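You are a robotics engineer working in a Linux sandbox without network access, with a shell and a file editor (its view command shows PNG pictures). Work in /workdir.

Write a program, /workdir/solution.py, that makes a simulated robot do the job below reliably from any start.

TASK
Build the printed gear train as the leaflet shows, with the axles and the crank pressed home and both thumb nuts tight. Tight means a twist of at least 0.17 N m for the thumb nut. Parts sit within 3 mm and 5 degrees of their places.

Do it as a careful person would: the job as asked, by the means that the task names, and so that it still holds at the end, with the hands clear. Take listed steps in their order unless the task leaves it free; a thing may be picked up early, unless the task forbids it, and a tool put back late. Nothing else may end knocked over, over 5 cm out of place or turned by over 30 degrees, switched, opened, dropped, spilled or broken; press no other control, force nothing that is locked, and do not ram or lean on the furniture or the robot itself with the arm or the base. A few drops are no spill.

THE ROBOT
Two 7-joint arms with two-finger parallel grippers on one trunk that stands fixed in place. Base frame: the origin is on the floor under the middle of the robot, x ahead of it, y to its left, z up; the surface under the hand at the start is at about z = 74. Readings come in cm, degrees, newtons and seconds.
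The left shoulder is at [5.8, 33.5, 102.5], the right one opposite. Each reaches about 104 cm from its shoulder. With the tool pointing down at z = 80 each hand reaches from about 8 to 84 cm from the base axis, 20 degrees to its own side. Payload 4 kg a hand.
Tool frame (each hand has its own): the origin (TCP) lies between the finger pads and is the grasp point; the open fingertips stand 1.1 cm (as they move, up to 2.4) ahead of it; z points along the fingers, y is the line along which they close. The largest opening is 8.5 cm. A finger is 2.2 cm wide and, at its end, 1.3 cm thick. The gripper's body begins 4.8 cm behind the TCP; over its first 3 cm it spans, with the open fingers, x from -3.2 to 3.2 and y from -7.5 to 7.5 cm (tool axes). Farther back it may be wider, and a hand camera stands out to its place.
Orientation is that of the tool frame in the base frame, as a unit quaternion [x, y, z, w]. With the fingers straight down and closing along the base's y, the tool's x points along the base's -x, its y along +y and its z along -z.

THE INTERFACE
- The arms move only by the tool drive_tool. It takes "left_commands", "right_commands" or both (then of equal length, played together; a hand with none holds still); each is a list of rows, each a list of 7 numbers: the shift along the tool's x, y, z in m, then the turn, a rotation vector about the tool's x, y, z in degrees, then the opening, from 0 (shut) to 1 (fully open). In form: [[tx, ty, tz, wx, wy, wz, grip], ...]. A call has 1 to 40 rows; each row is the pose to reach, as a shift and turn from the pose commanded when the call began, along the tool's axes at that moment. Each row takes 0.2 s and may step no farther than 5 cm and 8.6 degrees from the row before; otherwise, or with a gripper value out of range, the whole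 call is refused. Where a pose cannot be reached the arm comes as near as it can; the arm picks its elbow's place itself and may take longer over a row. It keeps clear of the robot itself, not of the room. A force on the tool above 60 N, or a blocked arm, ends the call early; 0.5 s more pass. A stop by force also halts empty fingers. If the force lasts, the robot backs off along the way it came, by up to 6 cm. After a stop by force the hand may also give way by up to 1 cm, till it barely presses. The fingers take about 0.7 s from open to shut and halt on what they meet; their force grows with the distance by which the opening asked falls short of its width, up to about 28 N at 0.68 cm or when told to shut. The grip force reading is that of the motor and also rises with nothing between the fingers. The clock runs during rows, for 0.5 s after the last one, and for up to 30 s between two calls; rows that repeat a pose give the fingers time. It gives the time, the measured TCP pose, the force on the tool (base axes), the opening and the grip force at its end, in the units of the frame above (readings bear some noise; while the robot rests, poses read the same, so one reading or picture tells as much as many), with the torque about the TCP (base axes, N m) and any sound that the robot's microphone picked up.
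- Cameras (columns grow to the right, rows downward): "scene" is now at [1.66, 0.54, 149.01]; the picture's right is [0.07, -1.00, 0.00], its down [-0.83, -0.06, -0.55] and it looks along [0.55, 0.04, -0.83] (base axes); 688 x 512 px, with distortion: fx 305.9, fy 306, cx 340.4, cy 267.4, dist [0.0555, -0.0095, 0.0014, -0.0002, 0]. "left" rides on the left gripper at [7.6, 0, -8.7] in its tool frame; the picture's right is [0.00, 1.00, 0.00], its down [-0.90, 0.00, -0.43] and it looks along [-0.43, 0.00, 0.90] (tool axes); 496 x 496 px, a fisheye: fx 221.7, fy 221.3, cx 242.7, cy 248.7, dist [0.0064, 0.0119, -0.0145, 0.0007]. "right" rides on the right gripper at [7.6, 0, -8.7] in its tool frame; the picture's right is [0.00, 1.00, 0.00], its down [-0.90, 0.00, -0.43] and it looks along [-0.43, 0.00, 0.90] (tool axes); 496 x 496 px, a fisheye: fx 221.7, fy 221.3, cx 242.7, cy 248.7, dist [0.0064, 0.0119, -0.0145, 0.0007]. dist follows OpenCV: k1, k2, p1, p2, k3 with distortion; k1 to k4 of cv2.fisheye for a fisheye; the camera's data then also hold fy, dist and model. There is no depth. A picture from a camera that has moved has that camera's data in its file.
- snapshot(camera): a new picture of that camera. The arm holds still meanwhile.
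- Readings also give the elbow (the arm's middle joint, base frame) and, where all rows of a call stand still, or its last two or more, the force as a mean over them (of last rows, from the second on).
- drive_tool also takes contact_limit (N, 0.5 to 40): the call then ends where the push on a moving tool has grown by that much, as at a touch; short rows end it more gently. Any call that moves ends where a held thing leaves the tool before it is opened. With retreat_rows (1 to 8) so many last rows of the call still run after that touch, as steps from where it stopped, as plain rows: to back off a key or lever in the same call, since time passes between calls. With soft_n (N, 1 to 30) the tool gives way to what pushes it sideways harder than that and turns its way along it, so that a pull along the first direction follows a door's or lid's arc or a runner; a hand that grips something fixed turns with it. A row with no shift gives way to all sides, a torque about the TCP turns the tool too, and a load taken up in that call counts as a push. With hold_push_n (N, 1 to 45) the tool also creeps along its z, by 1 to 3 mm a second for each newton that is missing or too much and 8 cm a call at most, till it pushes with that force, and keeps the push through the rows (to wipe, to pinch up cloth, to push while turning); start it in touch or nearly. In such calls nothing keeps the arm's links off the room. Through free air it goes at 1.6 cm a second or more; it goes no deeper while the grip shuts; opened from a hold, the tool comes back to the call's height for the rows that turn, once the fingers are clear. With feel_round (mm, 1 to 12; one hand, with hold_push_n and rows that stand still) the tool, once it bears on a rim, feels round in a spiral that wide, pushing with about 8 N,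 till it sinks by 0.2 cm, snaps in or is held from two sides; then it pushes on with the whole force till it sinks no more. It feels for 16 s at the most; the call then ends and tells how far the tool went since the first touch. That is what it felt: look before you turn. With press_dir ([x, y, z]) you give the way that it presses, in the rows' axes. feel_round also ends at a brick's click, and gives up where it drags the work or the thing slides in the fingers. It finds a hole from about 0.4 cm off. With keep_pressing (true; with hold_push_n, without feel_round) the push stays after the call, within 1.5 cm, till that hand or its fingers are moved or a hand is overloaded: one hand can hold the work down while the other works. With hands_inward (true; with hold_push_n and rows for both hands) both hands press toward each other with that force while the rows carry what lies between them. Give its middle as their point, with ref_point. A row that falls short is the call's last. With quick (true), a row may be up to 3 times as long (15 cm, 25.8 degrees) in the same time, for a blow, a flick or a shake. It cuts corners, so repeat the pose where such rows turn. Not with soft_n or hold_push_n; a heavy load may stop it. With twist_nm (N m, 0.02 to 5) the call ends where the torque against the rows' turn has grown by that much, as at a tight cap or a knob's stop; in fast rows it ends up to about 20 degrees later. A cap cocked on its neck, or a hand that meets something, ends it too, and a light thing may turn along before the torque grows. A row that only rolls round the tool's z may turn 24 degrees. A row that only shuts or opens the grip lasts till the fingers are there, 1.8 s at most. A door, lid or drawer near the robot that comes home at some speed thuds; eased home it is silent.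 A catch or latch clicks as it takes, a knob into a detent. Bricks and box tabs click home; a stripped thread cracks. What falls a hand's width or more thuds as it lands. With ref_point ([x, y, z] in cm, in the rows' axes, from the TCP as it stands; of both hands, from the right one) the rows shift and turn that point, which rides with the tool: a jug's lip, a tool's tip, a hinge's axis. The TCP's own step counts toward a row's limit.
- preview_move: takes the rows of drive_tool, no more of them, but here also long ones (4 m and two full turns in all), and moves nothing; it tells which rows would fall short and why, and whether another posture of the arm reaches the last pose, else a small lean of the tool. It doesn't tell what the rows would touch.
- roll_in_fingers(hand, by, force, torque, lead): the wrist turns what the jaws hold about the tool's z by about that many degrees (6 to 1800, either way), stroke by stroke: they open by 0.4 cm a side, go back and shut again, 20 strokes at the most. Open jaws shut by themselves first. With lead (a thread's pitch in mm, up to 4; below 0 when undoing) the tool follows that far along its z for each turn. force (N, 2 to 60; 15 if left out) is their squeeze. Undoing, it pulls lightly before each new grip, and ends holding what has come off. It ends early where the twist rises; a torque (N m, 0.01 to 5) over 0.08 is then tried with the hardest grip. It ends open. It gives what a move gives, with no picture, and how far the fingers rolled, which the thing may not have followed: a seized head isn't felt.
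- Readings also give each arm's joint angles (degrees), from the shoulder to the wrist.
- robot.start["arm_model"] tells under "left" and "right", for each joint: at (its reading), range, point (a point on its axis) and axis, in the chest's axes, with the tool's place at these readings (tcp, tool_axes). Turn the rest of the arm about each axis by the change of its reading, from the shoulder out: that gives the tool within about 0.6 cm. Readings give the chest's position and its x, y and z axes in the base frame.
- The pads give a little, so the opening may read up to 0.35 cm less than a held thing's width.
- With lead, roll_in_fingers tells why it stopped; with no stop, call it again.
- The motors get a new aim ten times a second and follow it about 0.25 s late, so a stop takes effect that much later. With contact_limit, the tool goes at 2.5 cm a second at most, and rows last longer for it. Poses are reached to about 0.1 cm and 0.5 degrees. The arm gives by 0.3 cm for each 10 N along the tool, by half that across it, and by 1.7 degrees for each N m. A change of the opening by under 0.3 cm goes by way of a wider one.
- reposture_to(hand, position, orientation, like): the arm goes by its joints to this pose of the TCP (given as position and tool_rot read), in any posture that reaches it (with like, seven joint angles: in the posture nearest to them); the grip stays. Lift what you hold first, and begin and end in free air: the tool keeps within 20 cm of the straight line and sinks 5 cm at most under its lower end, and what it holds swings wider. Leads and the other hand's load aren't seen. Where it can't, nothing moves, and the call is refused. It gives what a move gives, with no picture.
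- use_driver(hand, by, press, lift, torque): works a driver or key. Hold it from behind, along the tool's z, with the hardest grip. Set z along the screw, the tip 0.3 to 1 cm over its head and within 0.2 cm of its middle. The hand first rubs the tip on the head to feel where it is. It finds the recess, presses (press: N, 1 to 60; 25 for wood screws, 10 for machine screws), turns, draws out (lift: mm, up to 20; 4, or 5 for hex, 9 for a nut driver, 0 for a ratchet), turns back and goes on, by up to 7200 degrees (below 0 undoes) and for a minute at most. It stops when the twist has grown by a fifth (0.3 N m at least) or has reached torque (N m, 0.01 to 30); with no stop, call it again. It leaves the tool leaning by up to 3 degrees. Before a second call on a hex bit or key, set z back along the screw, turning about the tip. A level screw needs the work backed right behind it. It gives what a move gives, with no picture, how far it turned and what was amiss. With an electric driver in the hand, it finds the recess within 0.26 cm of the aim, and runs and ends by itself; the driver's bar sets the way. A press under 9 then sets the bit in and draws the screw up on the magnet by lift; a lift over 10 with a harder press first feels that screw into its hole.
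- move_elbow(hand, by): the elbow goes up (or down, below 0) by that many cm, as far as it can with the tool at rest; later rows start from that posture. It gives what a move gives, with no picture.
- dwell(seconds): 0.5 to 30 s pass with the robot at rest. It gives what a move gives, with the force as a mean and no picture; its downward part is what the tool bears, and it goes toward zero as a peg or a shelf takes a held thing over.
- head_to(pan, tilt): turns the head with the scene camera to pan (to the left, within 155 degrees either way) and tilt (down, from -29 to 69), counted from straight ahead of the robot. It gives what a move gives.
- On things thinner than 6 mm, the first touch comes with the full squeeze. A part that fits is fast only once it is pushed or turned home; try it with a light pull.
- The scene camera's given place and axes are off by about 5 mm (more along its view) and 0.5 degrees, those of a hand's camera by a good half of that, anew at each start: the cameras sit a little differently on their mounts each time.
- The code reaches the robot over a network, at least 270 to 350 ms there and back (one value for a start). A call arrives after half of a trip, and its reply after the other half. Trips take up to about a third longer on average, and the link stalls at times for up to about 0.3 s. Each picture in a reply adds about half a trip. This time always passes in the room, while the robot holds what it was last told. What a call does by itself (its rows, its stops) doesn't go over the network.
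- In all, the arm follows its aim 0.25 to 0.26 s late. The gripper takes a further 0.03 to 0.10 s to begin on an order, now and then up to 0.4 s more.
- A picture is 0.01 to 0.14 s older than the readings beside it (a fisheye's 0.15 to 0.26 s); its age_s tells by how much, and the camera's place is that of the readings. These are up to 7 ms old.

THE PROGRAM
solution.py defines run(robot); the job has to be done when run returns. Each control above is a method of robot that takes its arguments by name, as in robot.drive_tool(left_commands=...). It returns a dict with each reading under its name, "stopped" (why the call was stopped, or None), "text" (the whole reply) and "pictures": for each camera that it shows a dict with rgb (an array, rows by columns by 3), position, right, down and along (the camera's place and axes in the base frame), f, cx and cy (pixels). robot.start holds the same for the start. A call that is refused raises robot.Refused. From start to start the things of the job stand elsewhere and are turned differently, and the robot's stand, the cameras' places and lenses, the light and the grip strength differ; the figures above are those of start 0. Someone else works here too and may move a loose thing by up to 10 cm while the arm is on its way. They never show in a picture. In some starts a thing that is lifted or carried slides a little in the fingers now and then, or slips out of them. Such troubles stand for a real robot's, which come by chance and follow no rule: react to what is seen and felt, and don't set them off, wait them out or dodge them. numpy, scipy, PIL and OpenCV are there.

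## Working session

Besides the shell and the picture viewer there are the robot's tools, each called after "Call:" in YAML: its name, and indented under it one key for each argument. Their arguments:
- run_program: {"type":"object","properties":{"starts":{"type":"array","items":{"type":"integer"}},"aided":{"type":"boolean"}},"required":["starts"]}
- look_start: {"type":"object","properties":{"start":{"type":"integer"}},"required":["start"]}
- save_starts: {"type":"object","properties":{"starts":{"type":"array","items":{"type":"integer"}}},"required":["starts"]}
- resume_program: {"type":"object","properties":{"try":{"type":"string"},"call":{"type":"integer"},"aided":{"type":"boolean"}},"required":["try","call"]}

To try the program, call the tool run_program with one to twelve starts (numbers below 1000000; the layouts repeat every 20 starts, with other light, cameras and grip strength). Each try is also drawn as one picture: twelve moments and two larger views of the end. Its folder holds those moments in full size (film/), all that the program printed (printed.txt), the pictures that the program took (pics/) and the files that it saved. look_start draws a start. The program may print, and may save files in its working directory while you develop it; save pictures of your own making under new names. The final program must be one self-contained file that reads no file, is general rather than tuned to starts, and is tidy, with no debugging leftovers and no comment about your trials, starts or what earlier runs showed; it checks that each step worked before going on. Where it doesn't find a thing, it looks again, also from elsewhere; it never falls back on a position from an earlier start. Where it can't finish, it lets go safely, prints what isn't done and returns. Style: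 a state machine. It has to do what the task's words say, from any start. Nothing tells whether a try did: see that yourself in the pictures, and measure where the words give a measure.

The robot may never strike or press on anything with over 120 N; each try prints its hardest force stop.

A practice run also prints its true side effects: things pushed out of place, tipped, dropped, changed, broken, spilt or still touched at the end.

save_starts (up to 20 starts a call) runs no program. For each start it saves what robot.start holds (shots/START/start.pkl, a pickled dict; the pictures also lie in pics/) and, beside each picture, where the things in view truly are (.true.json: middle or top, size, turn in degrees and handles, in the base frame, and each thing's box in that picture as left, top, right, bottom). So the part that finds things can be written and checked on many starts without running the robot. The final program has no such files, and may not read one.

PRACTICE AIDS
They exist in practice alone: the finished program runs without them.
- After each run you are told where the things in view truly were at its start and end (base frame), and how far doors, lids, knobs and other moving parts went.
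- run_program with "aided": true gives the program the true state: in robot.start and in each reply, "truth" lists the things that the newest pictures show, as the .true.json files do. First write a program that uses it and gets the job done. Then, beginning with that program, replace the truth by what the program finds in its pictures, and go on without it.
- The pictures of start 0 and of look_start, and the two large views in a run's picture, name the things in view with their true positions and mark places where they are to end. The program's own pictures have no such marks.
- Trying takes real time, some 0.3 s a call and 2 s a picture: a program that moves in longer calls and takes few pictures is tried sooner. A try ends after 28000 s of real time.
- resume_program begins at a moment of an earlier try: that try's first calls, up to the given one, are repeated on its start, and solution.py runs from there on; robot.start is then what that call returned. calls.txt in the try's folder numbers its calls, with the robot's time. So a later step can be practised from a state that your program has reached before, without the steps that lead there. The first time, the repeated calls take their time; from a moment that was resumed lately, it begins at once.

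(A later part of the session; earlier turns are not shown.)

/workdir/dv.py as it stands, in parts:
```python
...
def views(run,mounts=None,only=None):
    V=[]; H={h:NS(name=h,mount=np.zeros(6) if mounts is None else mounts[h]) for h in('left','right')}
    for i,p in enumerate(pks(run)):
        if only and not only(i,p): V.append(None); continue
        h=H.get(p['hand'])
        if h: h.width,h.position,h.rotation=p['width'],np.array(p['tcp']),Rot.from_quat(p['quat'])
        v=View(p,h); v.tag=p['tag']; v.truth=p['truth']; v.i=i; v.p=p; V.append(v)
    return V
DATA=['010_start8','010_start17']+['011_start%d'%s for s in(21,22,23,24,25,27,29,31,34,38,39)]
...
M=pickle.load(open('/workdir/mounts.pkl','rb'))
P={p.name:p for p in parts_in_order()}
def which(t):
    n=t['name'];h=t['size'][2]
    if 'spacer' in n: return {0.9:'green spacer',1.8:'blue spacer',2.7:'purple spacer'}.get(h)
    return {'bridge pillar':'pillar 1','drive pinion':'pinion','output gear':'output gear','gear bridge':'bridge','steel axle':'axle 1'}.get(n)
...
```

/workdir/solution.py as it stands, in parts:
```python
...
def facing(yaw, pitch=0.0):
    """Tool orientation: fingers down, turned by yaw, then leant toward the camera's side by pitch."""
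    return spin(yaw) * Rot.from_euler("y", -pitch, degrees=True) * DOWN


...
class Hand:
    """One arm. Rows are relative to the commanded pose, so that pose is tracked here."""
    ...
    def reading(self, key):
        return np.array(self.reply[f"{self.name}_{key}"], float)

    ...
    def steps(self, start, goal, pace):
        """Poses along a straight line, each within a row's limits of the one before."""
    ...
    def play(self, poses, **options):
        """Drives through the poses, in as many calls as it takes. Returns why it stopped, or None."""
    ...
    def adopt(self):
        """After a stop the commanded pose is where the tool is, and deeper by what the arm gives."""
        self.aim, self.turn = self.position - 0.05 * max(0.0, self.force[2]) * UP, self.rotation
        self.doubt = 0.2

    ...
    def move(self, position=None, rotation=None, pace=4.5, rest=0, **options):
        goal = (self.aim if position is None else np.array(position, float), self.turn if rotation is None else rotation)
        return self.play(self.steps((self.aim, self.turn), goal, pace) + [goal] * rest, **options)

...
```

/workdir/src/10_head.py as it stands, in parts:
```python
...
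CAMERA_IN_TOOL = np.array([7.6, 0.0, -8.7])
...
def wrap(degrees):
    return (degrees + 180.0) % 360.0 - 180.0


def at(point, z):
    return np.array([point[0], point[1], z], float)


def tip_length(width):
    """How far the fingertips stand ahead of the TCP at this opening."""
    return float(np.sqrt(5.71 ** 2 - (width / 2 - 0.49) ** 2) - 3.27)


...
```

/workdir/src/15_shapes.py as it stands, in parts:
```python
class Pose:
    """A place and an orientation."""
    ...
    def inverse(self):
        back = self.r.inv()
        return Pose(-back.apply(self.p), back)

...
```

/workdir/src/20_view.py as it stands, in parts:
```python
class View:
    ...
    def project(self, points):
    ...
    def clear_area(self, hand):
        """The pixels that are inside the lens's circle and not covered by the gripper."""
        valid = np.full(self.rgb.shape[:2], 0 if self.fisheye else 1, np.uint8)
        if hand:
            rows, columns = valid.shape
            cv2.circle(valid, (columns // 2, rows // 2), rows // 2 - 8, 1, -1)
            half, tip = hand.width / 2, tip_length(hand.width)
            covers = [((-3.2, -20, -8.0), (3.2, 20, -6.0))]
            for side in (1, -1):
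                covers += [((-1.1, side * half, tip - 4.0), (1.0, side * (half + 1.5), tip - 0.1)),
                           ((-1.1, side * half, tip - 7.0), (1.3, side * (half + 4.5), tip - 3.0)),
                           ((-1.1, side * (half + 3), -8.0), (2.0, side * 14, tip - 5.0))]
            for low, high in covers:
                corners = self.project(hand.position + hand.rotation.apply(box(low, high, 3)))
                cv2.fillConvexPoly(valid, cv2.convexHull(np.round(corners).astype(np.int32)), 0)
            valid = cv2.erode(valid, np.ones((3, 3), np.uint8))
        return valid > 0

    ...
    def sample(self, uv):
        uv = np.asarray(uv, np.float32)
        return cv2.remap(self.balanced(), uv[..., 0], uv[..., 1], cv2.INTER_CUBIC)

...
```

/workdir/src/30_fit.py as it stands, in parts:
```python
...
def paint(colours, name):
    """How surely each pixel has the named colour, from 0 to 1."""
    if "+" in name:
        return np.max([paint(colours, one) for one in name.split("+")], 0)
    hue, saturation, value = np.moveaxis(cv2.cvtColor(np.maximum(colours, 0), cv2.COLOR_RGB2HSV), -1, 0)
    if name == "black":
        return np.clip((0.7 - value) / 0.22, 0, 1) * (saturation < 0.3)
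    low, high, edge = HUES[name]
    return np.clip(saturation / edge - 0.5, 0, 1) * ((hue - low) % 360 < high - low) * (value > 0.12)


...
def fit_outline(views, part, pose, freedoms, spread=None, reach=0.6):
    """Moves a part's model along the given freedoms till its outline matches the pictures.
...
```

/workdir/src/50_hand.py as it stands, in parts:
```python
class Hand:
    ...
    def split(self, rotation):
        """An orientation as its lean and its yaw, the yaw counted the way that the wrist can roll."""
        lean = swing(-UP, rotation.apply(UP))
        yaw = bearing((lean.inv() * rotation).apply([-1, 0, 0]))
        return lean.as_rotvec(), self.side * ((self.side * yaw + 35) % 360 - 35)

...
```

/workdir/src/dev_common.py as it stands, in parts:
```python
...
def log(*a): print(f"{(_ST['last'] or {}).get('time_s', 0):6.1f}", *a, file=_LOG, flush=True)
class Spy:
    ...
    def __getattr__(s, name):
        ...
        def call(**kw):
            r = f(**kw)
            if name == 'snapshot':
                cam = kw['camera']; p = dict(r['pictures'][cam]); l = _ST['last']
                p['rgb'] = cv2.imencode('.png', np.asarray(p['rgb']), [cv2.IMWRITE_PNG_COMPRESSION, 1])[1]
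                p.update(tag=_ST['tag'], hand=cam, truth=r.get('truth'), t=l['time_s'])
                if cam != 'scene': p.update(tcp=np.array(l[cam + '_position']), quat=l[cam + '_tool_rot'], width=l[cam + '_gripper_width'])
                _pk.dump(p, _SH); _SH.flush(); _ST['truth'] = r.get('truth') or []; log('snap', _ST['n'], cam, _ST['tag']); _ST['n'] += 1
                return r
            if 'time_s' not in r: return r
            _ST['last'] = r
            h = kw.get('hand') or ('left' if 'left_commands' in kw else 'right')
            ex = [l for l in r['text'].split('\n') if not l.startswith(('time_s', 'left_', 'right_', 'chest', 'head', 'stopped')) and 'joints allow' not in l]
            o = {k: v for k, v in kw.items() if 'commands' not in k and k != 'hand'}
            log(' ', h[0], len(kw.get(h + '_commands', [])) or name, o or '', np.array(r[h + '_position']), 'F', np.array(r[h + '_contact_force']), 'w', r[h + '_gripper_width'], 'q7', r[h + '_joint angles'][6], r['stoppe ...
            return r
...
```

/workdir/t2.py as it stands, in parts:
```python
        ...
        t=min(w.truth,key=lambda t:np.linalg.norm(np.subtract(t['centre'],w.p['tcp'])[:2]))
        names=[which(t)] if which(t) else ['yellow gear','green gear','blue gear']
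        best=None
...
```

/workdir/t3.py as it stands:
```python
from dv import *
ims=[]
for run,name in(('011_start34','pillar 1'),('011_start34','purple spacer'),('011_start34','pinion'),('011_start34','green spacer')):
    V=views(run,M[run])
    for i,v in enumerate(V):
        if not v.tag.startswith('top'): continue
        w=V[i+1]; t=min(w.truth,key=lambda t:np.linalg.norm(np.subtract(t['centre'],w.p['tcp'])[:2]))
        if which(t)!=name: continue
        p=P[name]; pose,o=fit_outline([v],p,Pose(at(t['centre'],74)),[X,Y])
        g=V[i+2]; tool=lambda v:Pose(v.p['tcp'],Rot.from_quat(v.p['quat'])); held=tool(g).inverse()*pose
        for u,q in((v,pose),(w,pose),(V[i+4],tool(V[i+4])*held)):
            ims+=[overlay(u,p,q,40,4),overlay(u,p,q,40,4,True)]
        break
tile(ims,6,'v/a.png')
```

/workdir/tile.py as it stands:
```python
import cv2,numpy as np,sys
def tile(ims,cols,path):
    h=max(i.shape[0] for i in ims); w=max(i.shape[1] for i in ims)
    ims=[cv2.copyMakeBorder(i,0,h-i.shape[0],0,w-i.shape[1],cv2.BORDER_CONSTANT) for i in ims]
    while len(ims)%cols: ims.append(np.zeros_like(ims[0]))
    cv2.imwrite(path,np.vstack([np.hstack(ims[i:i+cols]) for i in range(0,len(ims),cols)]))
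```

View /workdir/v/a.png

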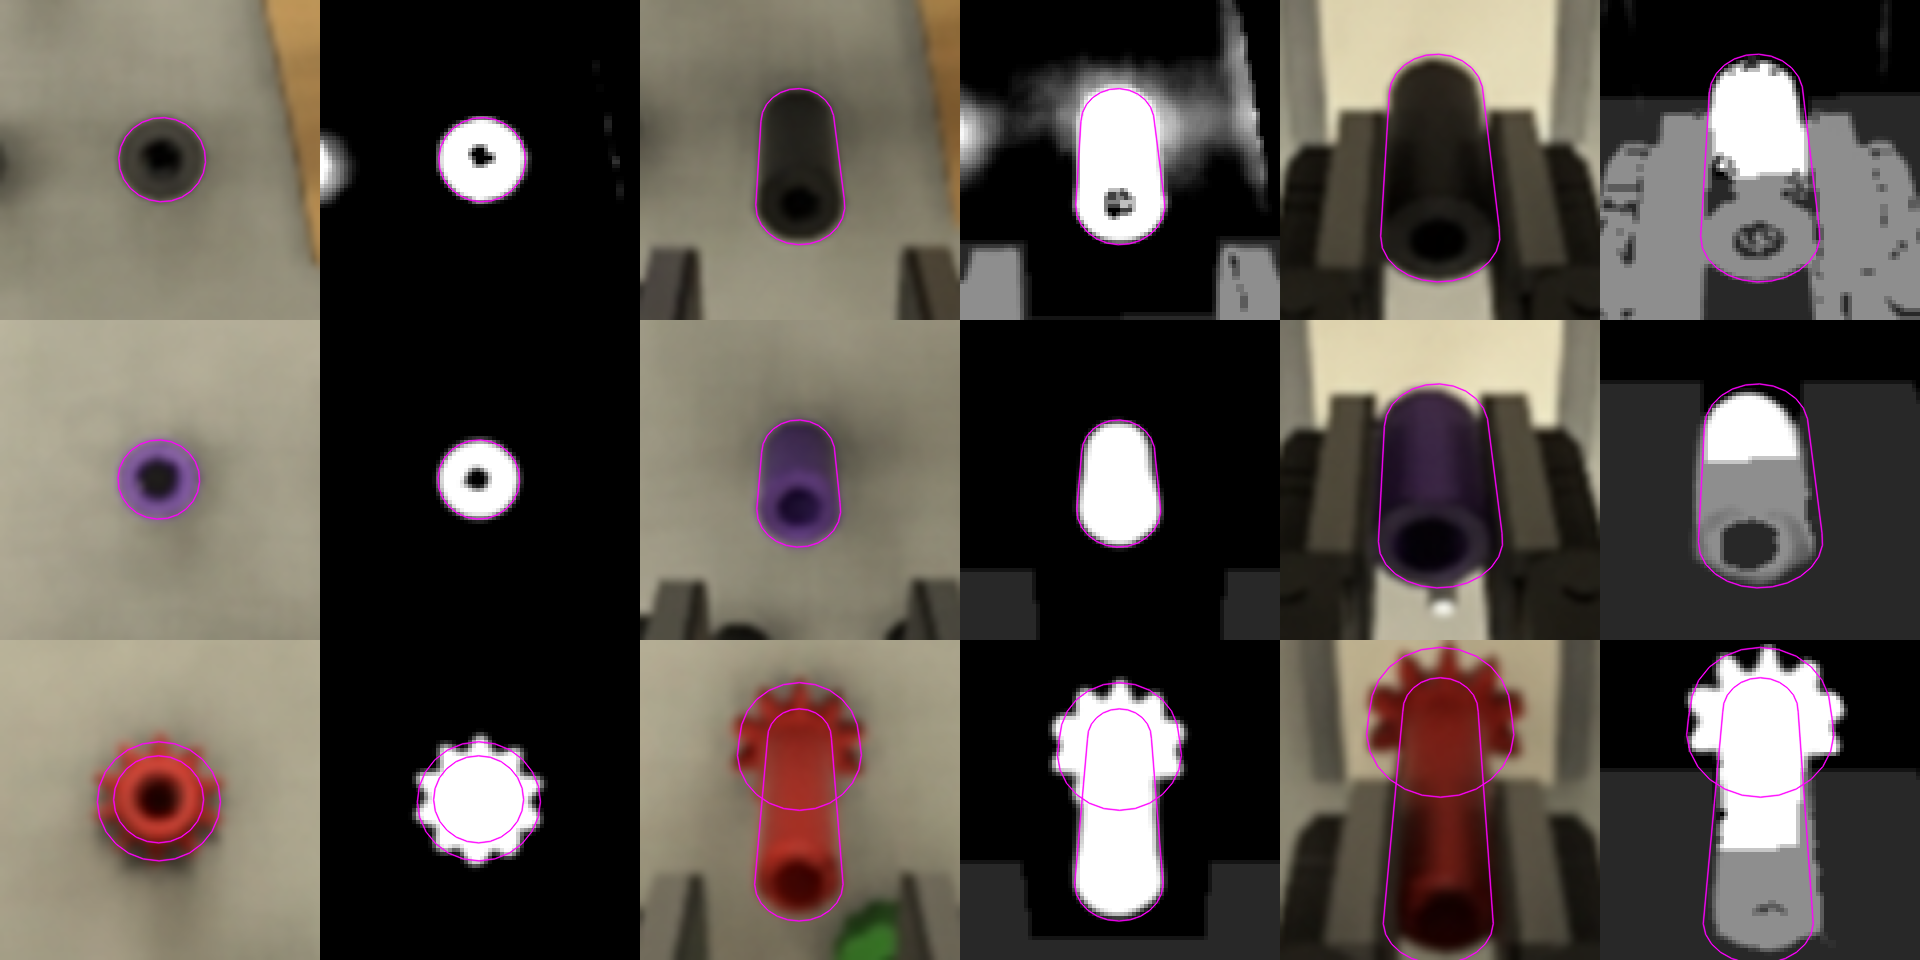

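```bash
cd /workdir && python3 - <<'E'
import re
s=open('src/20_view.py').read()
s=s.replace("""            covers = [((-3.2, -20, -8.0), (3.2, 20, -6.0))]
""","""            covers = [((-3.2, y, -8.0), (3.2, y + 4, -6.0)) for y in range(-18, 18, 4)]
""")
open('src/20_view.py','w').write(s)
s=open('src/30_fit.py').read()
s=s.replace("""        return np.clip((0.7 - value) / 0.22, 0, 1) * (saturation < 0.3)
""","""        lit = np.clip(np.percentile(value, 70), 0.65, 1.0)
        return np.clip((0.66 - value / lit) / 0.2, 0, 1) * (saturation * value < 0.11)
""")
open('src/30_fit.py','w').write(s)
E
python3 t3.py; cat > t4.py <<'E'
from dv import *
import collections
R=collections.defaultdict(list)
tool=lambda v:Pose(v.p['tcp'],Rot.from_quat(v.p['quat']))
for run in DATA[2:]:
    V=views(run,M[run])
    for i,v in enumerate(V):
        if not v.tag.startswith('top') or 'axle' in v.tag or 'bridge' in v.tag or i+5>=len(V) or not V[i+5].tag.startswith('back'): continue
        w=V[i+1]; t=min(w.truth,key=lambda t:np.linalg.norm(np.subtract(t['centre'],w.p['tcp'])[:2]))
        best=max(((n,*fit_outline([v,w],P[n],Pose(at(t['centre'],74)),[X,Y])) for n in([which(t)] if which(t) else ['yellow gear','green gear','blue gear'])),key=lambda b:sum(b[2]))
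        n,pose,o=best; p=P[n]
        p0=fit_outline([v],p,pose,[X,Y],reach=.2)[0]; p1=fit_outline([w],p,pose,[X,Y],reach=.2)[0]
        held=tool(V[i+2]).inverse()*p0; r=[*tool(w).r.inv().apply(p1.p-p0.p)[:2],min(o),held.p[1]]
        for u in(V[i+3],V[i+4]):
            T=tool(u); ax=T.r.as_matrix().T
            q,o=fit_outline([u],p,T*held,[np.r_[ax[0],0,0,0],np.r_[ax[1],0,0,0]],reach=.3)
            h=T.inverse()*q; r+=[h.p[0]-held.p[0],h.p[1],o[0]]
        R[n].append(r)
print('over-top dx dy, iou, held y | lift dx y iou | carry dx y iou')
for n,r in R.items(): print(f'{n:14}',len(r),np.median(r,0),'\n'+' '*16,np.std(r,0))
E
python3 t4.py
```

```text
over-top dx dy, iou, held y | lift dx y iou | carry dx y iou
green gear     10 [ 0.06 -0.    0.91  0.07  0.05  0.01  0.9   0.06 -0.    0.89] 
                 [0.02 0.01 0.01 0.11 0.6  0.06 0.27 0.61 0.07 0.27]
pillar 1       11 [ 0.07  0.    0.91 -0.03  0.02  0.    0.94 -0.01  0.04  0.93] 
                 [0.03 0.01 0.03 0.11 0.02 0.06 0.02 0.06 0.07 0.01]
yellow gear    9 [ 0.07  0.    0.92  0.02 -0.01  0.04  0.86 -0.07  0.01  0.86] 
                 [0.02 0.02 0.   0.09 0.05 0.06 0.02 0.05 0.05 0.02]
green spacer   6 [-0.03  0.01  0.89 -0.03  0.03  0.02  0.83 -0.01 -0.04  0.84] 
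                 [0.03 0.02 0.02 0.09 0.02 0.17 0.05 0.03 0.15 0.03]
blue gear      10 [ 0.04 -0.01  0.91  0.01 -0.04  0.02  0.86 -0.11  0.04  0.85] 
                 [0.02 0.01 0.01 0.08 0.58 0.06 0.26 0.56 0.07 0.26]
pinion         7 [ 0.05 -0.02  0.83 -0.02  0.06 -0.02  0.88  0.05 -0.03  0.87] 
                 [0.02 0.01 0.02 0.08 0.02 0.05 0.02 0.05 0.1  0.02]
blue spacer    6 [-0.02 -0.01  0.92  0.07  0.04  0.06  0.92 -0.01 -0.02  0.9 ] 
                 [0.01 0.01 0.01 0.08 0.02 0.11 0.01 0.07 0.13 0.02]
purple spacer  8 [-0.01 -0.01  0.86  0.02  0.07  0.    0.87  0.01  0.13  0.89] 
                 [0.02 0.01 0.02 0.09 0.04 0.17 0.05 0.04 0.15 0.02]
output gear    8 [ 0.06  0.    0.91 -0.02  0.07 -0.01  0.9   0.04 -0.02  0.89] 
                 [0.02 0.02 0.01 0.08 0.04 0.05 0.01 0.02 0.06 0.01]
```

View /workdir/v/a.png

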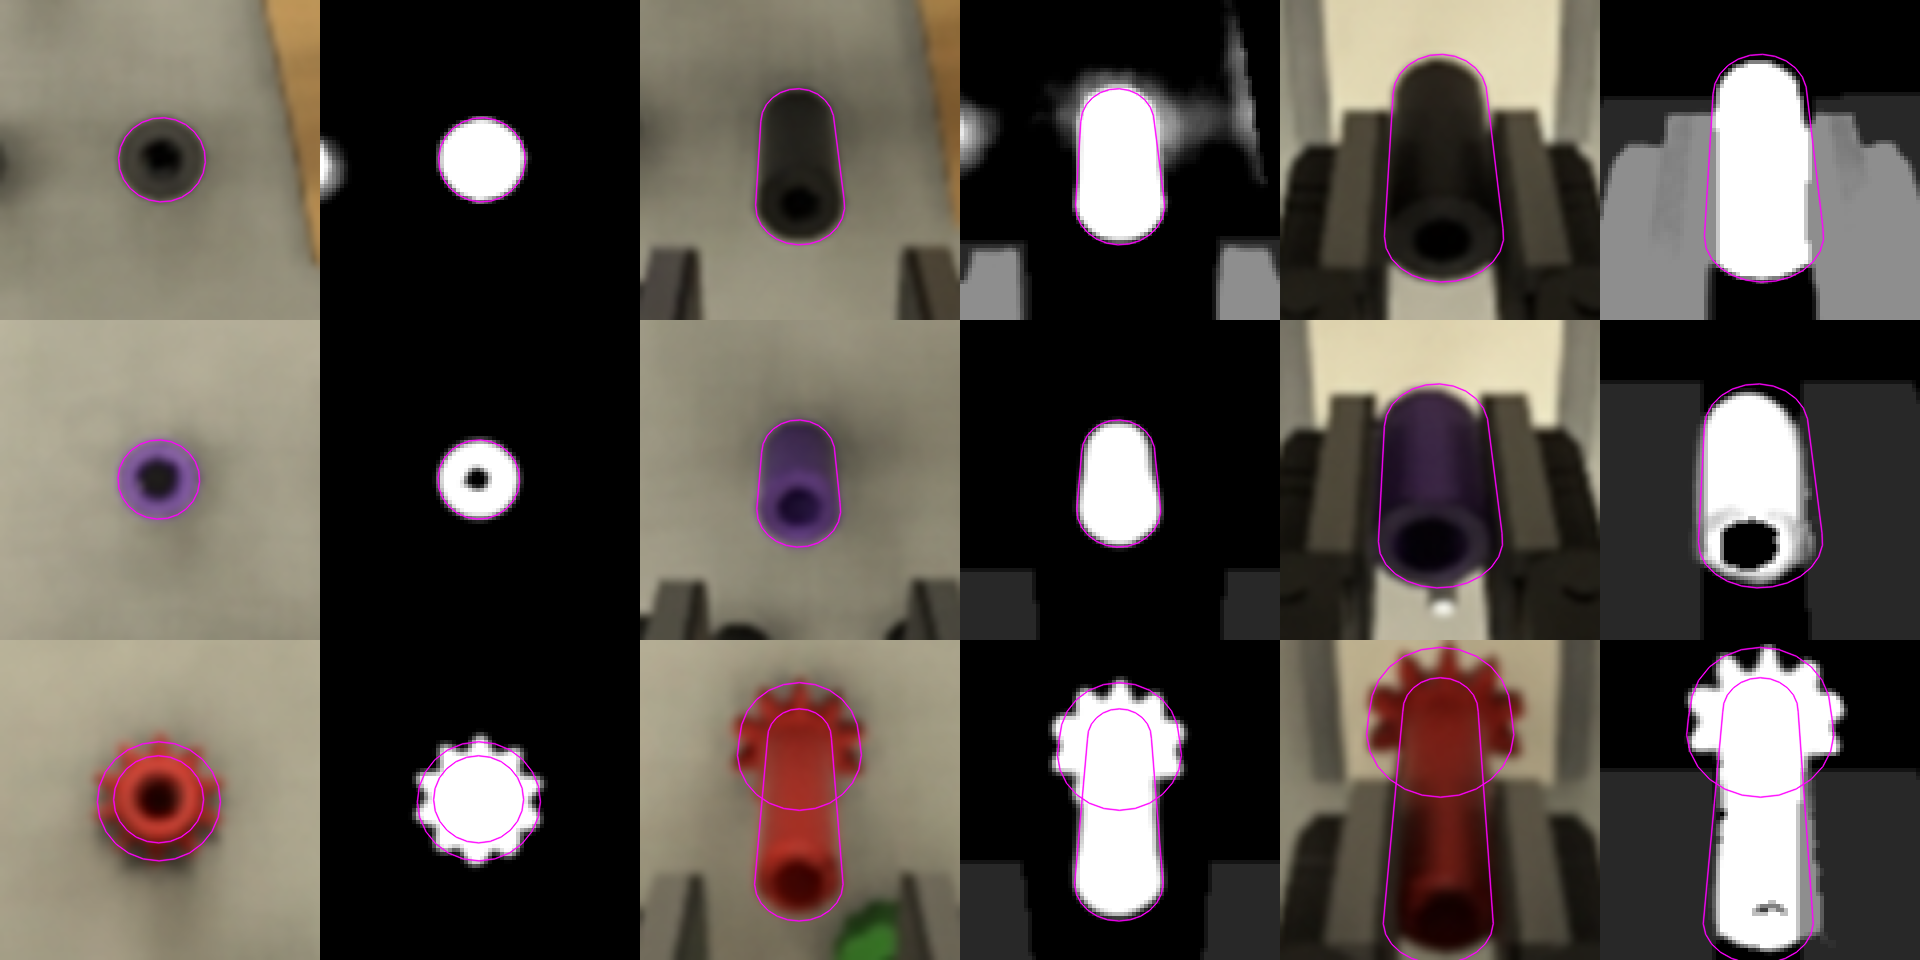

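```bash
cd /workdir && cat > t4.py <<'E'
from dv import *
tool=lambda v:Pose(v.p['tcp'],Rot.from_quat(v.p['quat']))
for run in DATA[2:]:
    V=views(run,M[run]); out={'left':[],'right':[]}
    for v in V:
        if v.tag.split()[0] not in('top','over','lift','carry') or 'bridge' in v.tag: continue
        T=tool(v); w=v.p['width']; ys=np.arange(0,3.,.02); e=[]
        for s in(1,-1):
            pts=T(np.column_stack([0*ys-0.5,s*(w/2+0.3+ys),0*ys+tip_length(w)-.3]))
            g=v.sample(v.project(pts)[None])[0].mean(-1); d=gaussian_filter1d(g,2,order=1); e.append(ys[d.argmax()])
        out[v.hand.name].append((v.tag[:6],w,(e[0]-e[1])/2))
    for h in out:
        a=[o[2] for o in out[h] if o[0][:3] in('top','ove')]; b=[o[2] for o in out[h] if o[0][:3] not in('top','ove')]
        print(run[9:],h[0],M[run][h],sum(v.tag=='calib' and v.hand.name==h for v in V),'open %.2f±%.2f'%(np.median(a),np.median(np.abs(a-np.median(a)))) if a else '',np.array(b)[::2])
E
python3 t4.py
```

```text
21 l [ 0.11 -0.09  0.07 -0.22 -0.18 -0.51] 2 open -0.08±0.02 [-0.07 -0.07 -0.17]
21 r [ 0.17  0.05  0.27  0.38 -0.15  0.12] 5 open 0.09±0.01 [0.05 0.07 0.09 0.07]
22 l [ 0.09 -0.03 -0.55 -0.01  0.12  0.04] 5 open 0.09±0.01 [ 0.24 -0.27]
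22 r [-0.03  0.19 -0.37  0.11 -0.1  -0.13] 4 open 0.00±0.04 [ 0.04 -0.02 -0.03 -0.01  0.05 -0.05]
23 l [ 0.08 -0.17 -0.12  0.03  0.15 -0.09] 5 open -0.12±0.02 [-0.23 -0.15 -0.72 -0.12  0.35]
23 r [ 0.13  0.06  0.33  0.04  0.28 -0.31] 5 open 0.04±0.02 [0.06 0.04 0.07 0.04 0.07]
24 l [-0.14 -0.06  0.31 -0.11  0.36 -0.02] 4 open 0.09±0.07 [-0.03  0.13  0.09  0.08  0.11]
24 r [-0.09  0.03 -0.78  0.1  -0.33 -0.21] 5 open -0.05±0.00 [-0.07 -0.06 -0.06]
25 l [-0.06  0.08 -0.49  0.05  0.14 -0.09] 5 open 0.01±0.60 [-0.08  0.02  0.02  0.    0.02  0.02]
25 r [ 0.05 -0.08  0.16  0.04 -0.02  0.33] 5 open -0.02±0.02 [-0.06 -0.01 -0.02]
27 l [ 0.17 -0.01  0.14 -0.01  0.   -0.07] 5 open -0.11±0.02 [-0.06 -0.09 -0.08 -0.12 -0.09 -0.09]
27 r [-0.21 -0.17  0.1  -0.13  0.31  0.13] 5 open 0.07±0.05 [0.03 0.15 0.72]
29 l [ 0.19  0.24 -0.06 -0.06  0.12 -0.49] 5 open -0.05±0.02 [-0.05 -0.06 -0.1  -0.07 -0.07]
29 r [ 0.52 -0.03  0.36 -0.22  0.01  0.06] 5 open -0.03±0.01 [ 0.11 -0.07 -0.08 -0.03]
31 l [ 0.18  0.07 -0.58 -0.19  0.02  0.35] 5 open 0.01±0.01 [0.01 0.   0.03 0.03]
31 r [-0.    0.16 -0.39  0.13  0.25  0.05] 5 open -0.02±0.01 [-0.02 -0.14]
34 l [ 0.01  0.05  0.28  0.11 -0.15  0.01] 5 open 0.11±0.02 [0.09 0.11 0.09 0.1  0.11 0.08]
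34 r [-0.19 -0.   -0.11  0.02  0.03  0.18] 5 open 0.01±0.02 [ 0.   -0.02 -0.02 -0.03 -0.01]
38 l [ 0.01  0.07 -0.21 -0.35  0.2  -0.03] 5 open 0.02±0.03 [0.   0.21 0.01 0.03 0.05 0.02]
38 r [-0.02  0.1   0.16 -0.14 -0.39 -0.2 ] 5 open 0.06±0.01 [0.07 0.12 0.06 0.03]
39 l [ 0.28  0.43 -0.4  -0.09  0.04 -0.3 ] 5 open -0.05±0.04 [-0.04 -0.07  0.   -0.74 -0.06]
39 r [ 0.16 -0.03 -0.2  -0.54 -0.04  0.05] 5 open 0.03±0.01 [ 0.03  0.05  0.    0.01 -0.01]
```

```bash
cd /workdir && cat > t4.py <<'E'
from dv import *
np.set_printoptions(precision=3)
tool=lambda v:Pose(v.p['tcp'],Rot.from_quat(v.p['quat']))
for run in ('011_start23','011_start27'):
    V=views(run,M[run])
    for v in V[:22]:
        T=tool(v); c=T.inverse()(v.given[0]); r=(T.r.inv()*Rot.from_matrix(v.given[1].T)).as_rotvec(degrees=True)
        print(run[9:],v.hand.name[0],v.tag[:8].ljust(8),f'yaw {wrap(T.yaw+180):6.1f}',c,r)
E
python3 t4.py
```

```text
23 l survey   yaw   15.0 [ 7.622 -0.068 -8.586] [-19.868 -20.133  88.359]
23 r survey   yaw  -14.9 [ 7.571  0.009 -8.636] [-19.998 -20.06   88.223]
23 l survey   yaw   15.0 [ 7.653 -0.071 -8.606] [-19.945 -20.205  88.321]
23 l survey   yaw   15.0 [ 7.625 -0.069 -8.588] [-19.95  -20.217  88.323]
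23 l survey   yaw   15.0 [ 7.646 -0.054 -8.573] [-19.947 -20.209  88.303]
23 l calib    yaw   20.0 [ 7.599 -0.046 -8.555] [-19.891 -20.094  88.375]
23 l calib    yaw   20.2 [ 7.622 -0.111 -8.576] [-19.878 -20.017  88.291]
23 l calib    yaw  110.2 [ 7.737 -0.019 -8.581] [-19.982 -19.955  88.479]
23 l calib    yaw -160.1 [ 7.659  0.083 -8.602] [-20.039 -19.828  88.337]
23 l calib    yaw -160.2 [ 7.68   0.081 -8.595] [-20.066 -19.868  88.403]
23 r survey   yaw  -14.9 [ 7.594 -0.045 -8.634] [-19.977 -20.066  88.344]
23 r survey   yaw  -14.9 [ 7.573 -0.05  -8.629] [-19.987 -20.067  88.317]
23 r survey   yaw  -14.9 [ 7.573 -0.031 -8.649] [-19.961 -20.068  88.316]
23 r calib    yaw  -19.9 [ 7.602 -0.022 -8.642] [-20.14  -20.111  88.313]
23 r calib    yaw  -20.3 [ 7.592 -0.07  -8.624] [-20.037 -20.059  88.269]
23 r calib    yaw -110.1 [ 7.581  0.072 -8.629] [-20.222 -19.98   88.406]
23 r calib    yaw  159.9 [ 7.704  0.041 -8.604] [-20.037 -19.873  88.369]
23 r calib    yaw  160.1 [ 7.708  0.036 -8.662] [-19.967 -19.876  88.341]
23 l top pini yaw   89.9 [ 7.706 -0.031 -8.612] [-19.849 -19.947  88.352]
23 l over pin yaw   89.9 [ 7.696 -0.081 -8.592] [-19.834 -19.964  88.372]
23 l grip pin yaw   89.9 [ 7.676 -0.081 -8.602] [-19.844 -19.965  88.39 ]
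23 l lift pin yaw   89.9 [ 7.696 -0.031 -8.602] [-19.851 -19.967  88.383]
27 l survey   yaw   15.2 [ 7.572 -0.048 -8.587] [-19.848 -20.045  88.321]
27 r survey   yaw  -14.9 [ 7.581  0.011 -8.621] [-20.137 -20.055  88.311]
27 l survey   yaw   15.2 [ 7.589 -0.105 -8.587] [-20.035 -20.095  88.33 ]
27 l survey   yaw   14.9 [ 7.592 -0.035 -8.597] [-19.962 -20.091  88.319]
27 l survey   yaw   14.8 [ 7.572 -0.044 -8.584] [-19.926 -20.052  88.288]
27 l calib    yaw   20.1 [ 7.582 -0.072 -8.601] [-19.971 -20.035  88.348]
27 l calib    yaw   20.1 [ 7.588 -0.097 -8.584] [-20.004 -19.949  88.264]
27 l calib    yaw  110.0 [ 7.707 -0.071 -8.603] [-19.887 -19.981  88.324]
27 l calib    yaw -160.1 [ 7.661  0.086 -8.589] [-20.029 -19.916  88.358]
27 l calib    yaw -160.1 [ 7.676  0.09  -8.6  ] [-20.002 -19.887  88.388]
27 r survey   yaw  -14.9 [ 7.632 -0.034 -8.624] [-20.155 -20.04   88.277]
27 r survey   yaw  -14.9 [ 7.545 -0.061 -8.6  ] [-20.121 -20.04   88.296]
27 r survey   yaw  -14.9 [ 7.55  -0.023 -8.623] [-20.11  -20.024  88.287]
27 r calib    yaw  -20.1 [ 7.557 -0.024 -8.667] [-20.132 -19.967  88.364]
27 r calib    yaw  -20.2 [ 7.547 -0.016 -8.603] [-20.009 -20.053  88.439]
27 r calib    yaw -109.9 [ 7.633  0.056 -8.629] [-20.025 -20.031  88.244]
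27 r calib    yaw  160.2 [ 7.709  0.037 -8.621] [-19.98  -19.943  88.361]
27 r calib    yaw  159.8 [ 7.679  0.028 -8.647] [-19.907 -19.931  88.332]
27 l top pill yaw   12.4 [ 7.619 -0.067 -8.555] [-19.985 -20.153  88.34 ]
27 l over pil yaw   12.0 [ 7.544 -0.017 -8.597] [-19.915 -20.134  88.383]
27 l grip pil yaw   12.0 [ 7.563 -0.054 -8.597] [-19.948 -20.136  88.382]
27 l lift pil yaw   12.0 [ 7.57  -0.049 -8.595] [-20.024 -20.058  88.408]
```

```bash
cd /workdir && cat > t4.py <<'E'
from dv import *
np.set_printoptions(precision=3)
tool=lambda v:Pose(v.p['tcp'],Rot.from_quat(v.p['quat']))
for run in DATA[2:]:
    V=views(run,M[run]); out=run[9:]
    def model(x,v,rigid):
        k=6+6*(v.hand.name=='right'); B=Pose(x[:3],Rot.from_rotvec(x[3:6],degrees=True)); C=Pose(CAMERA_IN_TOOL+x[k:k+3],Rot.from_rotvec(x[k+3:k+6],degrees=True)*Rot.from_rotvec([-20,-20,88.3],degrees=True))
        o=np.array([45,0,85.]); T=tool(v); G=Pose(T.p,T.r)*C
        return Pose((B.r.apply(G.p-o)+o if rigid else G.p)+B.p,B.r*G.r)
    for rigid in(0,1):
        def res(x): return np.concatenate([np.r_[model(x,v,rigid).p-v.given[0],.3*(model(x,v,rigid).r*Rot.from_matrix(v.given[1].T).inv()).as_rotvec(degrees=True)] for v in V])
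        r=least_squares(res,np.zeros(18)); f=r.fun.reshape(-1,6)
        out+=f" | rms {f[:,:3].std(0)} {f[:,3:].std()/.3:.3f}"
    x=r.x; d=[];e=[]
    for i,v in enumerate(V[:-2]):
        if v.tag.startswith('lift') and V[i+2].tag.startswith('back'): d.append(V[i+2].given[0]-v.given[0]); e.append(tool(V[i+2]).p-tool(v).p)
    print(out,'b',x[:6],'c',x[6:9],x[12:15],'back-lift cam %.3f reading %.3f'%(np.std(d),np.std(e)))
E
python3 t4.py
```

```text
21 | rms [0.023 0.029 0.02 ] 0.049 | rms [0.023 0.029 0.02 ] 0.049 b [ 0.077  0.04  -0.009 -0.006 -0.067 -0.011] c [ 0.022 -0.016  0.102] [0.022 0.001 0.04 ] back-lift cam 0.235 reading 0.231
22 | rms [0.019 0.023 0.016] 0.044 | rms [0.019 0.022 0.018] 0.048 b [-0.07   0.011 -0.046  0.044  0.005  0.014] c [0.045 0.012 0.061] [0.028 0.003 0.   ] back-lift cam 0.091 reading 0.089
23 | rms [0.018 0.021 0.017] 0.045 | rms [0.018 0.021 0.021] 0.050 b [ 0.062 -0.066 -0.008 -0.052 -0.036  0.001] c [0.048 0.002 0.075] [ 0.05  -0.005  0.046] back-lift cam 0.152 reading 0.143
24 | rms [0.019 0.024 0.019] 0.045 | rms [0.02  0.023 0.021] 0.049 b [-0.075 -0.048 -0.033 -0.015  0.055  0.017] c [ 0.043 -0.004  0.068] [0.036 0.009 0.033] back-lift cam 0.181 reading 0.172
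25 | rms [0.02  0.021 0.017] 0.044 | rms [0.02  0.022 0.017] 0.045 b [-0.009 -0.07  -0.001 -0.004 -0.021 -0.003] c [0.042 0.009 0.096] [ 0.037 -0.006  0.053] back-lift cam 0.214 reading 0.200
27 | rms [0.019 0.022 0.02 ] 0.044 | rms [0.018 0.021 0.021] 0.046 b [ 0.074 -0.05   0.012 -0.023 -0.045 -0.032] c [ 0.04  -0.002  0.119] [ 0.035 -0.001  0.073] back-lift cam 0.135 reading 0.119
29 | rms [0.017 0.02  0.02 ] 0.050 | rms [0.017 0.02  0.024] 0.054 b [ 0.069  0.037 -0.06   0.003  0.063 -0.016] c [ 0.033 -0.004  0.051] [ 0.035 -0.007 -0.   ] back-lift cam 0.181 reading 0.185
31 | rms [0.02  0.019 0.018] 0.046 | rms [0.019 0.019 0.019] 0.048 b [-0.032 -0.088 -0.02  -0.041 -0.027  0.029] c [0.04  0.006 0.082] [0.041 0.002 0.045] back-lift cam 0.267 reading 0.262
34 | rms [0.018 0.019 0.02 ] 0.040 | rms [0.018 0.019 0.02 ] 0.041 b [-0.054 -0.008 -0.059  0.014 -0.013  0.017] c [0.034 0.014 0.035] [ 0.031 -0.007 -0.013] back-lift cam 0.133 reading 0.126
38 | rms [0.019 0.022 0.018] 0.045 | rms [0.019 0.022 0.018] 0.047 b [-0.019 -0.06   0.03  -0.021 -0.043  0.013] c [ 0.039 -0.004  0.112] [0.036 0.009 0.083] back-lift cam 0.129 reading 0.131
39 | rms [0.018 0.021 0.021] 0.046 | rms [0.019 0.021 0.022] 0.049 b [ 0.051  0.045 -0.054  0.019  0.047 -0.001] c [ 0.091 -0.015  0.067] [ 0.031 -0.011 -0.012] back-lift cam 0.092 reading 0.099
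```

```bash
cd /workdir && grep -n -B9 -A8 "carry double" runs/011_start31/log.txt | head -60 | cut -c1-200; grep "new" runs/011_start31/log.txt | head -20
```

```text
58-  70.0 snap 18 left top double
59-  72.9   l 8  [32.95 15.87 83.  ] F [-0.7  0.1 -0.6] w 4.29 q7 63.5  
60-  72.9 snap 19 left over double
61-  76.8   l 13 {'contact_limit': 5} [33.13 15.52 77.5 ] F [ 0.1 -0.4  0.8] w 4.29 q7 66.7  
62-  78.4   l 2  [33.14 15.51 77.53] F [-0.8 -0.1 -0.1] w 2.92 q7 66.7  
63-  78.4 snap 20 left grip double
64-  81.5   l 9  [33.04 15.72 86.64] F [-0.1  0.1  0.3] w 2.92 q7 62.4  
65-  81.5 snap 21 left lift double
66-  84.0   l 6  [35.88  0.09 86.49] F [-0.5  1.1 -0.7] w 2.92 q7 47.5  
67:  84.0 snap 22 left carry double
68-  86.5   l 6  [33.02 15.11 86.31] F [-0.4  0.6 -0.3] w 2.92 q7 61.6  
69-  86.5 snap 23 left back double
70-  86.5 slide double [0.01 0.   0.01 0.  ] [-0.01 -0.07 -0.04  0.  ] [ 0.   -0.03 -0.02  0.  ]
71-  88.8   l 5  [32.97 15.56 79.11] F [ 0.   0.5 -0.4] w 2.92 q7 64.6  
72-  91.2   l 6 {'contact_limit': 3} [33.06 15.66 77.54] F [ 0.4  1.3 -0.3] w 2.92 q7 66.8 stopped in row 6 (left hand): the force on the tool changed by as much as was asked; the commanded pose now l
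73-  92.5   l 2  [33.07 15.66 77.54] F [-0.2 -0.1  0.2] w 4.05 q7 66.8  
74-  95.2   l 9  [32.94 15.7  86.  ] F [ 0.8 -0.7  0.6] w 4.09 q7 62.6  
75-  97.4   l 7  [39.93 35.67 85.74] F [-0.5  0.4 -0.2] w 6.77 q7 102.8  
--
151- 216.9 snap 48 right top double
152- 219.8   r 8  [ 33.93 -27.67  82.93] F [-0.1 -1.1 -0.8] w 4.3 q7 45.0  
153- 219.8 snap 49 right over double
154- 223.7   r 13 {'contact_limit': 5} [ 33.92 -27.26  77.48] F [ 0.9  0.7 -0.2] w 4.3 q7 33.1  
155- 225.3   r 2  [ 33.95 -27.27  77.5 ] F [0.2 0.  0.9] w 2.98 q7 33.1  
156- 225.3 snap 50 right grip double
157- 228.4   r 9  [ 34.09 -27.33  86.46] F [-0.1  0.2 -0.7] w 2.98 q7 50.4  
158- 228.4 snap 51 right lift double
159- 230.9   r 6  [ 36.24 -14.11  86.78] F [0.  0.1 0.1] w 2.98 q7 30.1  
160: 230.9 snap 52 right carry double
161- 233.4   r 6  [ 33.82 -27.6   86.83] F [0.3 0.1 0.6] w 2.98 q7 52.6  
162- 233.4 snap 53 right back double
163- 233.4 slide double [-0.04  0.06 -0.04  0.  ] [-0.06  0.01 -0.02  0.  ] [0.03 0.03 0.03 0.  ]
164- 235.8   r 5  [ 33.73 -27.45  78.78] F [-0.5  0.  -0.2] w 2.98 q7 35.9  
165- 237.9   r 6 {'contact_limit': 3} [ 33.79 -27.42  77.5 ] F [-1.1 -0.3  1.2] w 2.98 q7 33.3 stopped in row 6 (right hand): the force on the tool changed by as much as was asked; the commanded pose 
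166- 239.3   r 2  [ 33.81 -27.42  77.5 ] F [0.1 0.5 0.3] w 4.05 q7 33.3  
167- 241.9   r 9  [ 33.87 -27.39  85.95] F [ 0.5 -0.4 -0.5] w 4.05 q7 50.6  
168- 241.9 skip double
   2.1 new gear train base [36.0, -7.0, 77.9] -90.0 0
   2.1 new bridge pillar [46.5, -27.2, 75.9] 84.0 0
   2.1 new bridge pillar [43.0, -25.0, 75.9] -111.0 0
   2.1 new drive pinion [59.3, 16.5, 77.0] -161.0 0
   2.1 new double gear [33.9, -27.5, 74.9] 104.0 0
   2.1 new double gear [33.0, 15.6, 74.9] -61.0 0
   2.1 new gear spacer [54.3, -39.9, 74.4] 47.0 0
   2.1 new double gear [30.2, -36.1, 74.9] -170.0 0
   2.1 new gear spacer [28.9, 4.1, 74.9] -111.0 0
   2.1 new output gear [39.8, 28.1, 74.5] -2.0 0
   2.1 new gear spacer [43.3, -14.2, 75.3] -146.0 0
   2.1 new gear bridge [53.9, -7.0, 75.9] -90.0 0
   2.1 new steel axle [48.8, 6.0, 77.4] 90.0 0
   2.1 new steel axle [48.8, 2.4, 77.4] 90.0 0
   2.1 new steel axle [48.8, -1.2, 77.4] 90.0 0
   2.1 new steel axle [48.8, -4.8, 77.4] 90.0 0
```

```bash
cd /workdir && sed -i "s/'q7', r\[h + '_joint angles'\]\[6\]/'q', np.array(r[h + '_joint angles']).astype(int)/" src/dev_common.py && cat > src/exp_move.py <<'E'
def run(robot):
    rb=Spy(robot); L,R=Hand(rb,'left'),Hand(rb,'right')
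    for a in(L,R):
        s=a.side
        log('start',a.name,a.position,a.reading('joint angles'))
        try:
            a.reply=rb.reposture_to(hand=a.name,position=[48,s*33,98],orientation=list(facing(s*15).as_quat()),like=[-23,26,-50,91,21,72,135]); a.adopt()
            log(a.reply['text'][-300:].replace('\n',' | '))
        except robot.Refused as e: log('refused',e)
    a=L; a.track=lambda done:(setattr(a,'aim',done[-1][0]),setattr(a,'turn',done[-1][1]))
    def err(t): log(t,a.position-a.aim,(a.rotation*a.turn.inv()).as_rotvec(degrees=True))
    for goal,yaw in(((40,15,88),90),((40,-5,88),90),((55,25,88),20),((35,25,88),20)):
        a.move(goal,facing(yaw)); err('fast')
        for i in range(5): a.move(); err(' hold')
    for goal,yaw in(((40,15,88),90),((40,-5,88),90),((55,25,88),20),((35,25,88),20),((35,25,98),20),((35,25,88),20)):
        p0,r0=a.aim,a.turn; fine=a.steps((p0,r0),(np.array(goal,float),facing(yaw)),0.05)
        n=int(np.ceil(1.6*max(np.linalg.norm(goal-p0)/4.5,abs(yaw-a.split(r0)[1])/8)))
        a.play([fine[max(0,int(round((1-np.cos(np.pi*t))/2*len(fine)))-1)] for t in np.arange(1,n+1)/n]+[fine[-1]]); err('eased')
        for i in range(2): a.move(); err(' hold')
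    for goal,yaw in(((40,15,88),90),((40,-5,88),90),((55,25,88),20),((35,25,88),20)):
        a.move(goal,facing(yaw),rest=4); err('rest4'); a.move(); err(' hold')
    r=robot.preview_move(left_commands=[[0,0,0,0,0,0,1],[-.6,0,0,0,0,0,1]]); log({k:v for k,v in r.items()})
    r=robot.preview_move(left_commands=[[0,0,.02,0,0,0,1]]); log({k:v for k,v in r.items()})
    log(robot.start['arm_model']['left'])
E
cat > mk.sh <<'E'
#!/bin/bash
cat src/[0-9]*.py src/dev_common.py src/$1.py > solution.py && python3 -c "import ast;ast.parse(open('solution.py').read())"
E
chmod +x mk.sh; ./mk.sh exp_move
```

```text
(no output)
```

Call:
run_program:
  starts: [6,26]

```text
start 6: the program ran to its end; ended at 84 s after 54 calls; force stops 0; side effects: none; picture: runs/012_start6/film.png
truly, at the start (base frame, cm): gear train base middle [53.5, -11.9, 77.9], turned -96.0 degrees; bridge pillar middle [45.2, -14.0, 75.9], turned 72.0 degrees; bridge pillar middle [75.3, -4.4, 75.9], turned -130.0 degrees; drive pinion middle [43.3, -8.2, 77.0], turned 107.0 degrees; double gear middle [45.8, -34.3, 74.9], turned 162.0 degrees; double gear middle [47.7, 20.9, 74.9], turned 29.0 degrees; gear spacer middle [61.1, -35.7, 74.4], turned -61.0 degrees; double gear middle [48.9, -42.6, 74.9], turned 73.0 degrees; gear spacer middle [58.9, 6.2, 74.9], turned 124.0 degrees; output gear middle [63.3, 25.6, 74.5], turned -87.0 degrees; gear spacer middle [41.5, -46.8, 75.3], turned 157.0 degrees; gear bridge middle [69.8, -7.9, 75.9], turned -92.0 degrees; steel axle middle [65.0, 5.2, 77.4], turned 88.0 degrees; steel axle middle [64.9, 1.6, 77.4], turned 88.0 degrees; steel axle middle [64.8, -2.0, 77.4], turned 88.0 degrees; steel axle middle [64.7, -5.6, 77.4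], turned 88.0 degrees
truly, at the end (base frame, cm): gear train base middle [53.5, -11.9, 77.9], turned -96.0 degrees; bridge pillar middle [45.2, -14.0, 75.9], turned 72.0 degrees; bridge pillar middle [75.3, -4.4, 75.9], turned -130.0 degrees; drive pinion middle [43.3, -8.2, 77.0], turned 107.0 degrees; double gear middle [45.8, -34.3, 74.9], turned 162.0 degrees; double gear middle [47.7, 20.9, 74.9], turned 29.0 degrees; gear spacer middle [61.1, -35.7, 74.4], turned -61.0 degrees; double gear middle [48.9, -42.6, 74.9], turned 73.0 degrees; gear spacer middle [58.9, 6.2, 74.9], turned 124.0 degrees; output gear middle [63.3, 25.6, 74.5], turned -87.0 degrees; gear spacer middle [41.5, -46.8, 75.3], turned 157.0 degrees; gear bridge middle [69.8, -7.9, 75.9], turned -92.0 degrees; steel axle middle [65.0, 5.2, 77.4], turned 88.0 degrees; steel axle middle [64.9, 1.6, 77.4], turned 88.0 degrees; steel axle middle [64.8, -2.0, 77.4], turned 88.0 degrees; steel axle middle [64.7, -5.6, 77.4], turned 88.0 degrees

start 26: the program ran to its end; ended at 94 s after 54 calls; force stops 0; side effects: none; picture: runs/012_start26/film.png
truly, at the start (base frame, cm): gear train base middle [53.5, -11.9, 77.9], turned -96.0 degrees; bridge pillar middle [45.2, -14.0, 75.9], turned 72.0 degrees; bridge pillar middle [75.3, -4.4, 75.9], turned -130.0 degrees; drive pinion middle [43.3, -8.2, 77.0], turned 107.0 degrees; double gear middle [45.8, -34.3, 74.9], turned 162.0 degrees; double gear middle [47.7, 20.9, 74.9], turned 29.0 degrees; gear spacer middle [61.1, -35.8, 74.4], turned -61.0 degrees; double gear middle [48.9, -42.6, 74.9], turned 73.0 degrees; gear spacer middle [58.9, 6.2, 74.9], turned 124.0 degrees; output gear middle [63.3, 25.6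, 74.5], turned -87.0 degrees; gear spacer middle [41.5, -46.8, 75.3], turned 157.0 degrees; gear bridge middle [69.8, -7.9, 75.9], turned -92.0 degrees; steel axle middle [65.0, 5.2, 77.4], turned 88.0 degrees; steel axle middle [64.9, 1.6, 77.4], turned 88.0 degrees; steel axle middle [64.8, -2.0, 77.4], turned 88.0 degrees; steel axle middle [64.7, -5.6, 77.4], turned 88.0 degrees
truly, at the end (base frame, cm): gear train base middle [53.5, -11.9, 77.9], turned -96.0 degrees; bridge pillar middle [45.2, -14.0, 75.9], turned 72.0 degrees; bridge pillar middle [75.3, -4.4, 75.9], turned -130.0 degrees; drive pinion middle [43.3, -8.2, 77.0], turned 107.0 degrees; double gear middle [45.8, -34.3, 74.9], turned 162.0 degrees; double gear middle [47.7, 20.9, 74.9], turned 29.0 degrees; gear spacer middle [61.1, -35.8, 74.4], turned -61.0 degrees; double gear middle [48.9, -42.6, 74.9], turned 73.0 degrees; gear spacer middle [58.9, 6.2, 74.9], turned 124.0 degrees; output gear middle [63.3, 25.6, 74.5], turned -87.0 degrees; gear spacer middle [41.5, -46.8, 75.3], turned 157.0 degrees; gear bridge middle [69.8, -7.9, 75.9], turned -92.0 degrees; steel axle middle [65.0, 5.2, 77.4], turned 88.0 degrees; steel axle middle [64.9, 1.6, 77.4], turned 88.0 degrees; steel axle middle [64.8, -2.0, 77.4], turned 88.0 degrees; steel axle middle [64.7, -5.6, 77.4], turned 88.0 degrees
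```

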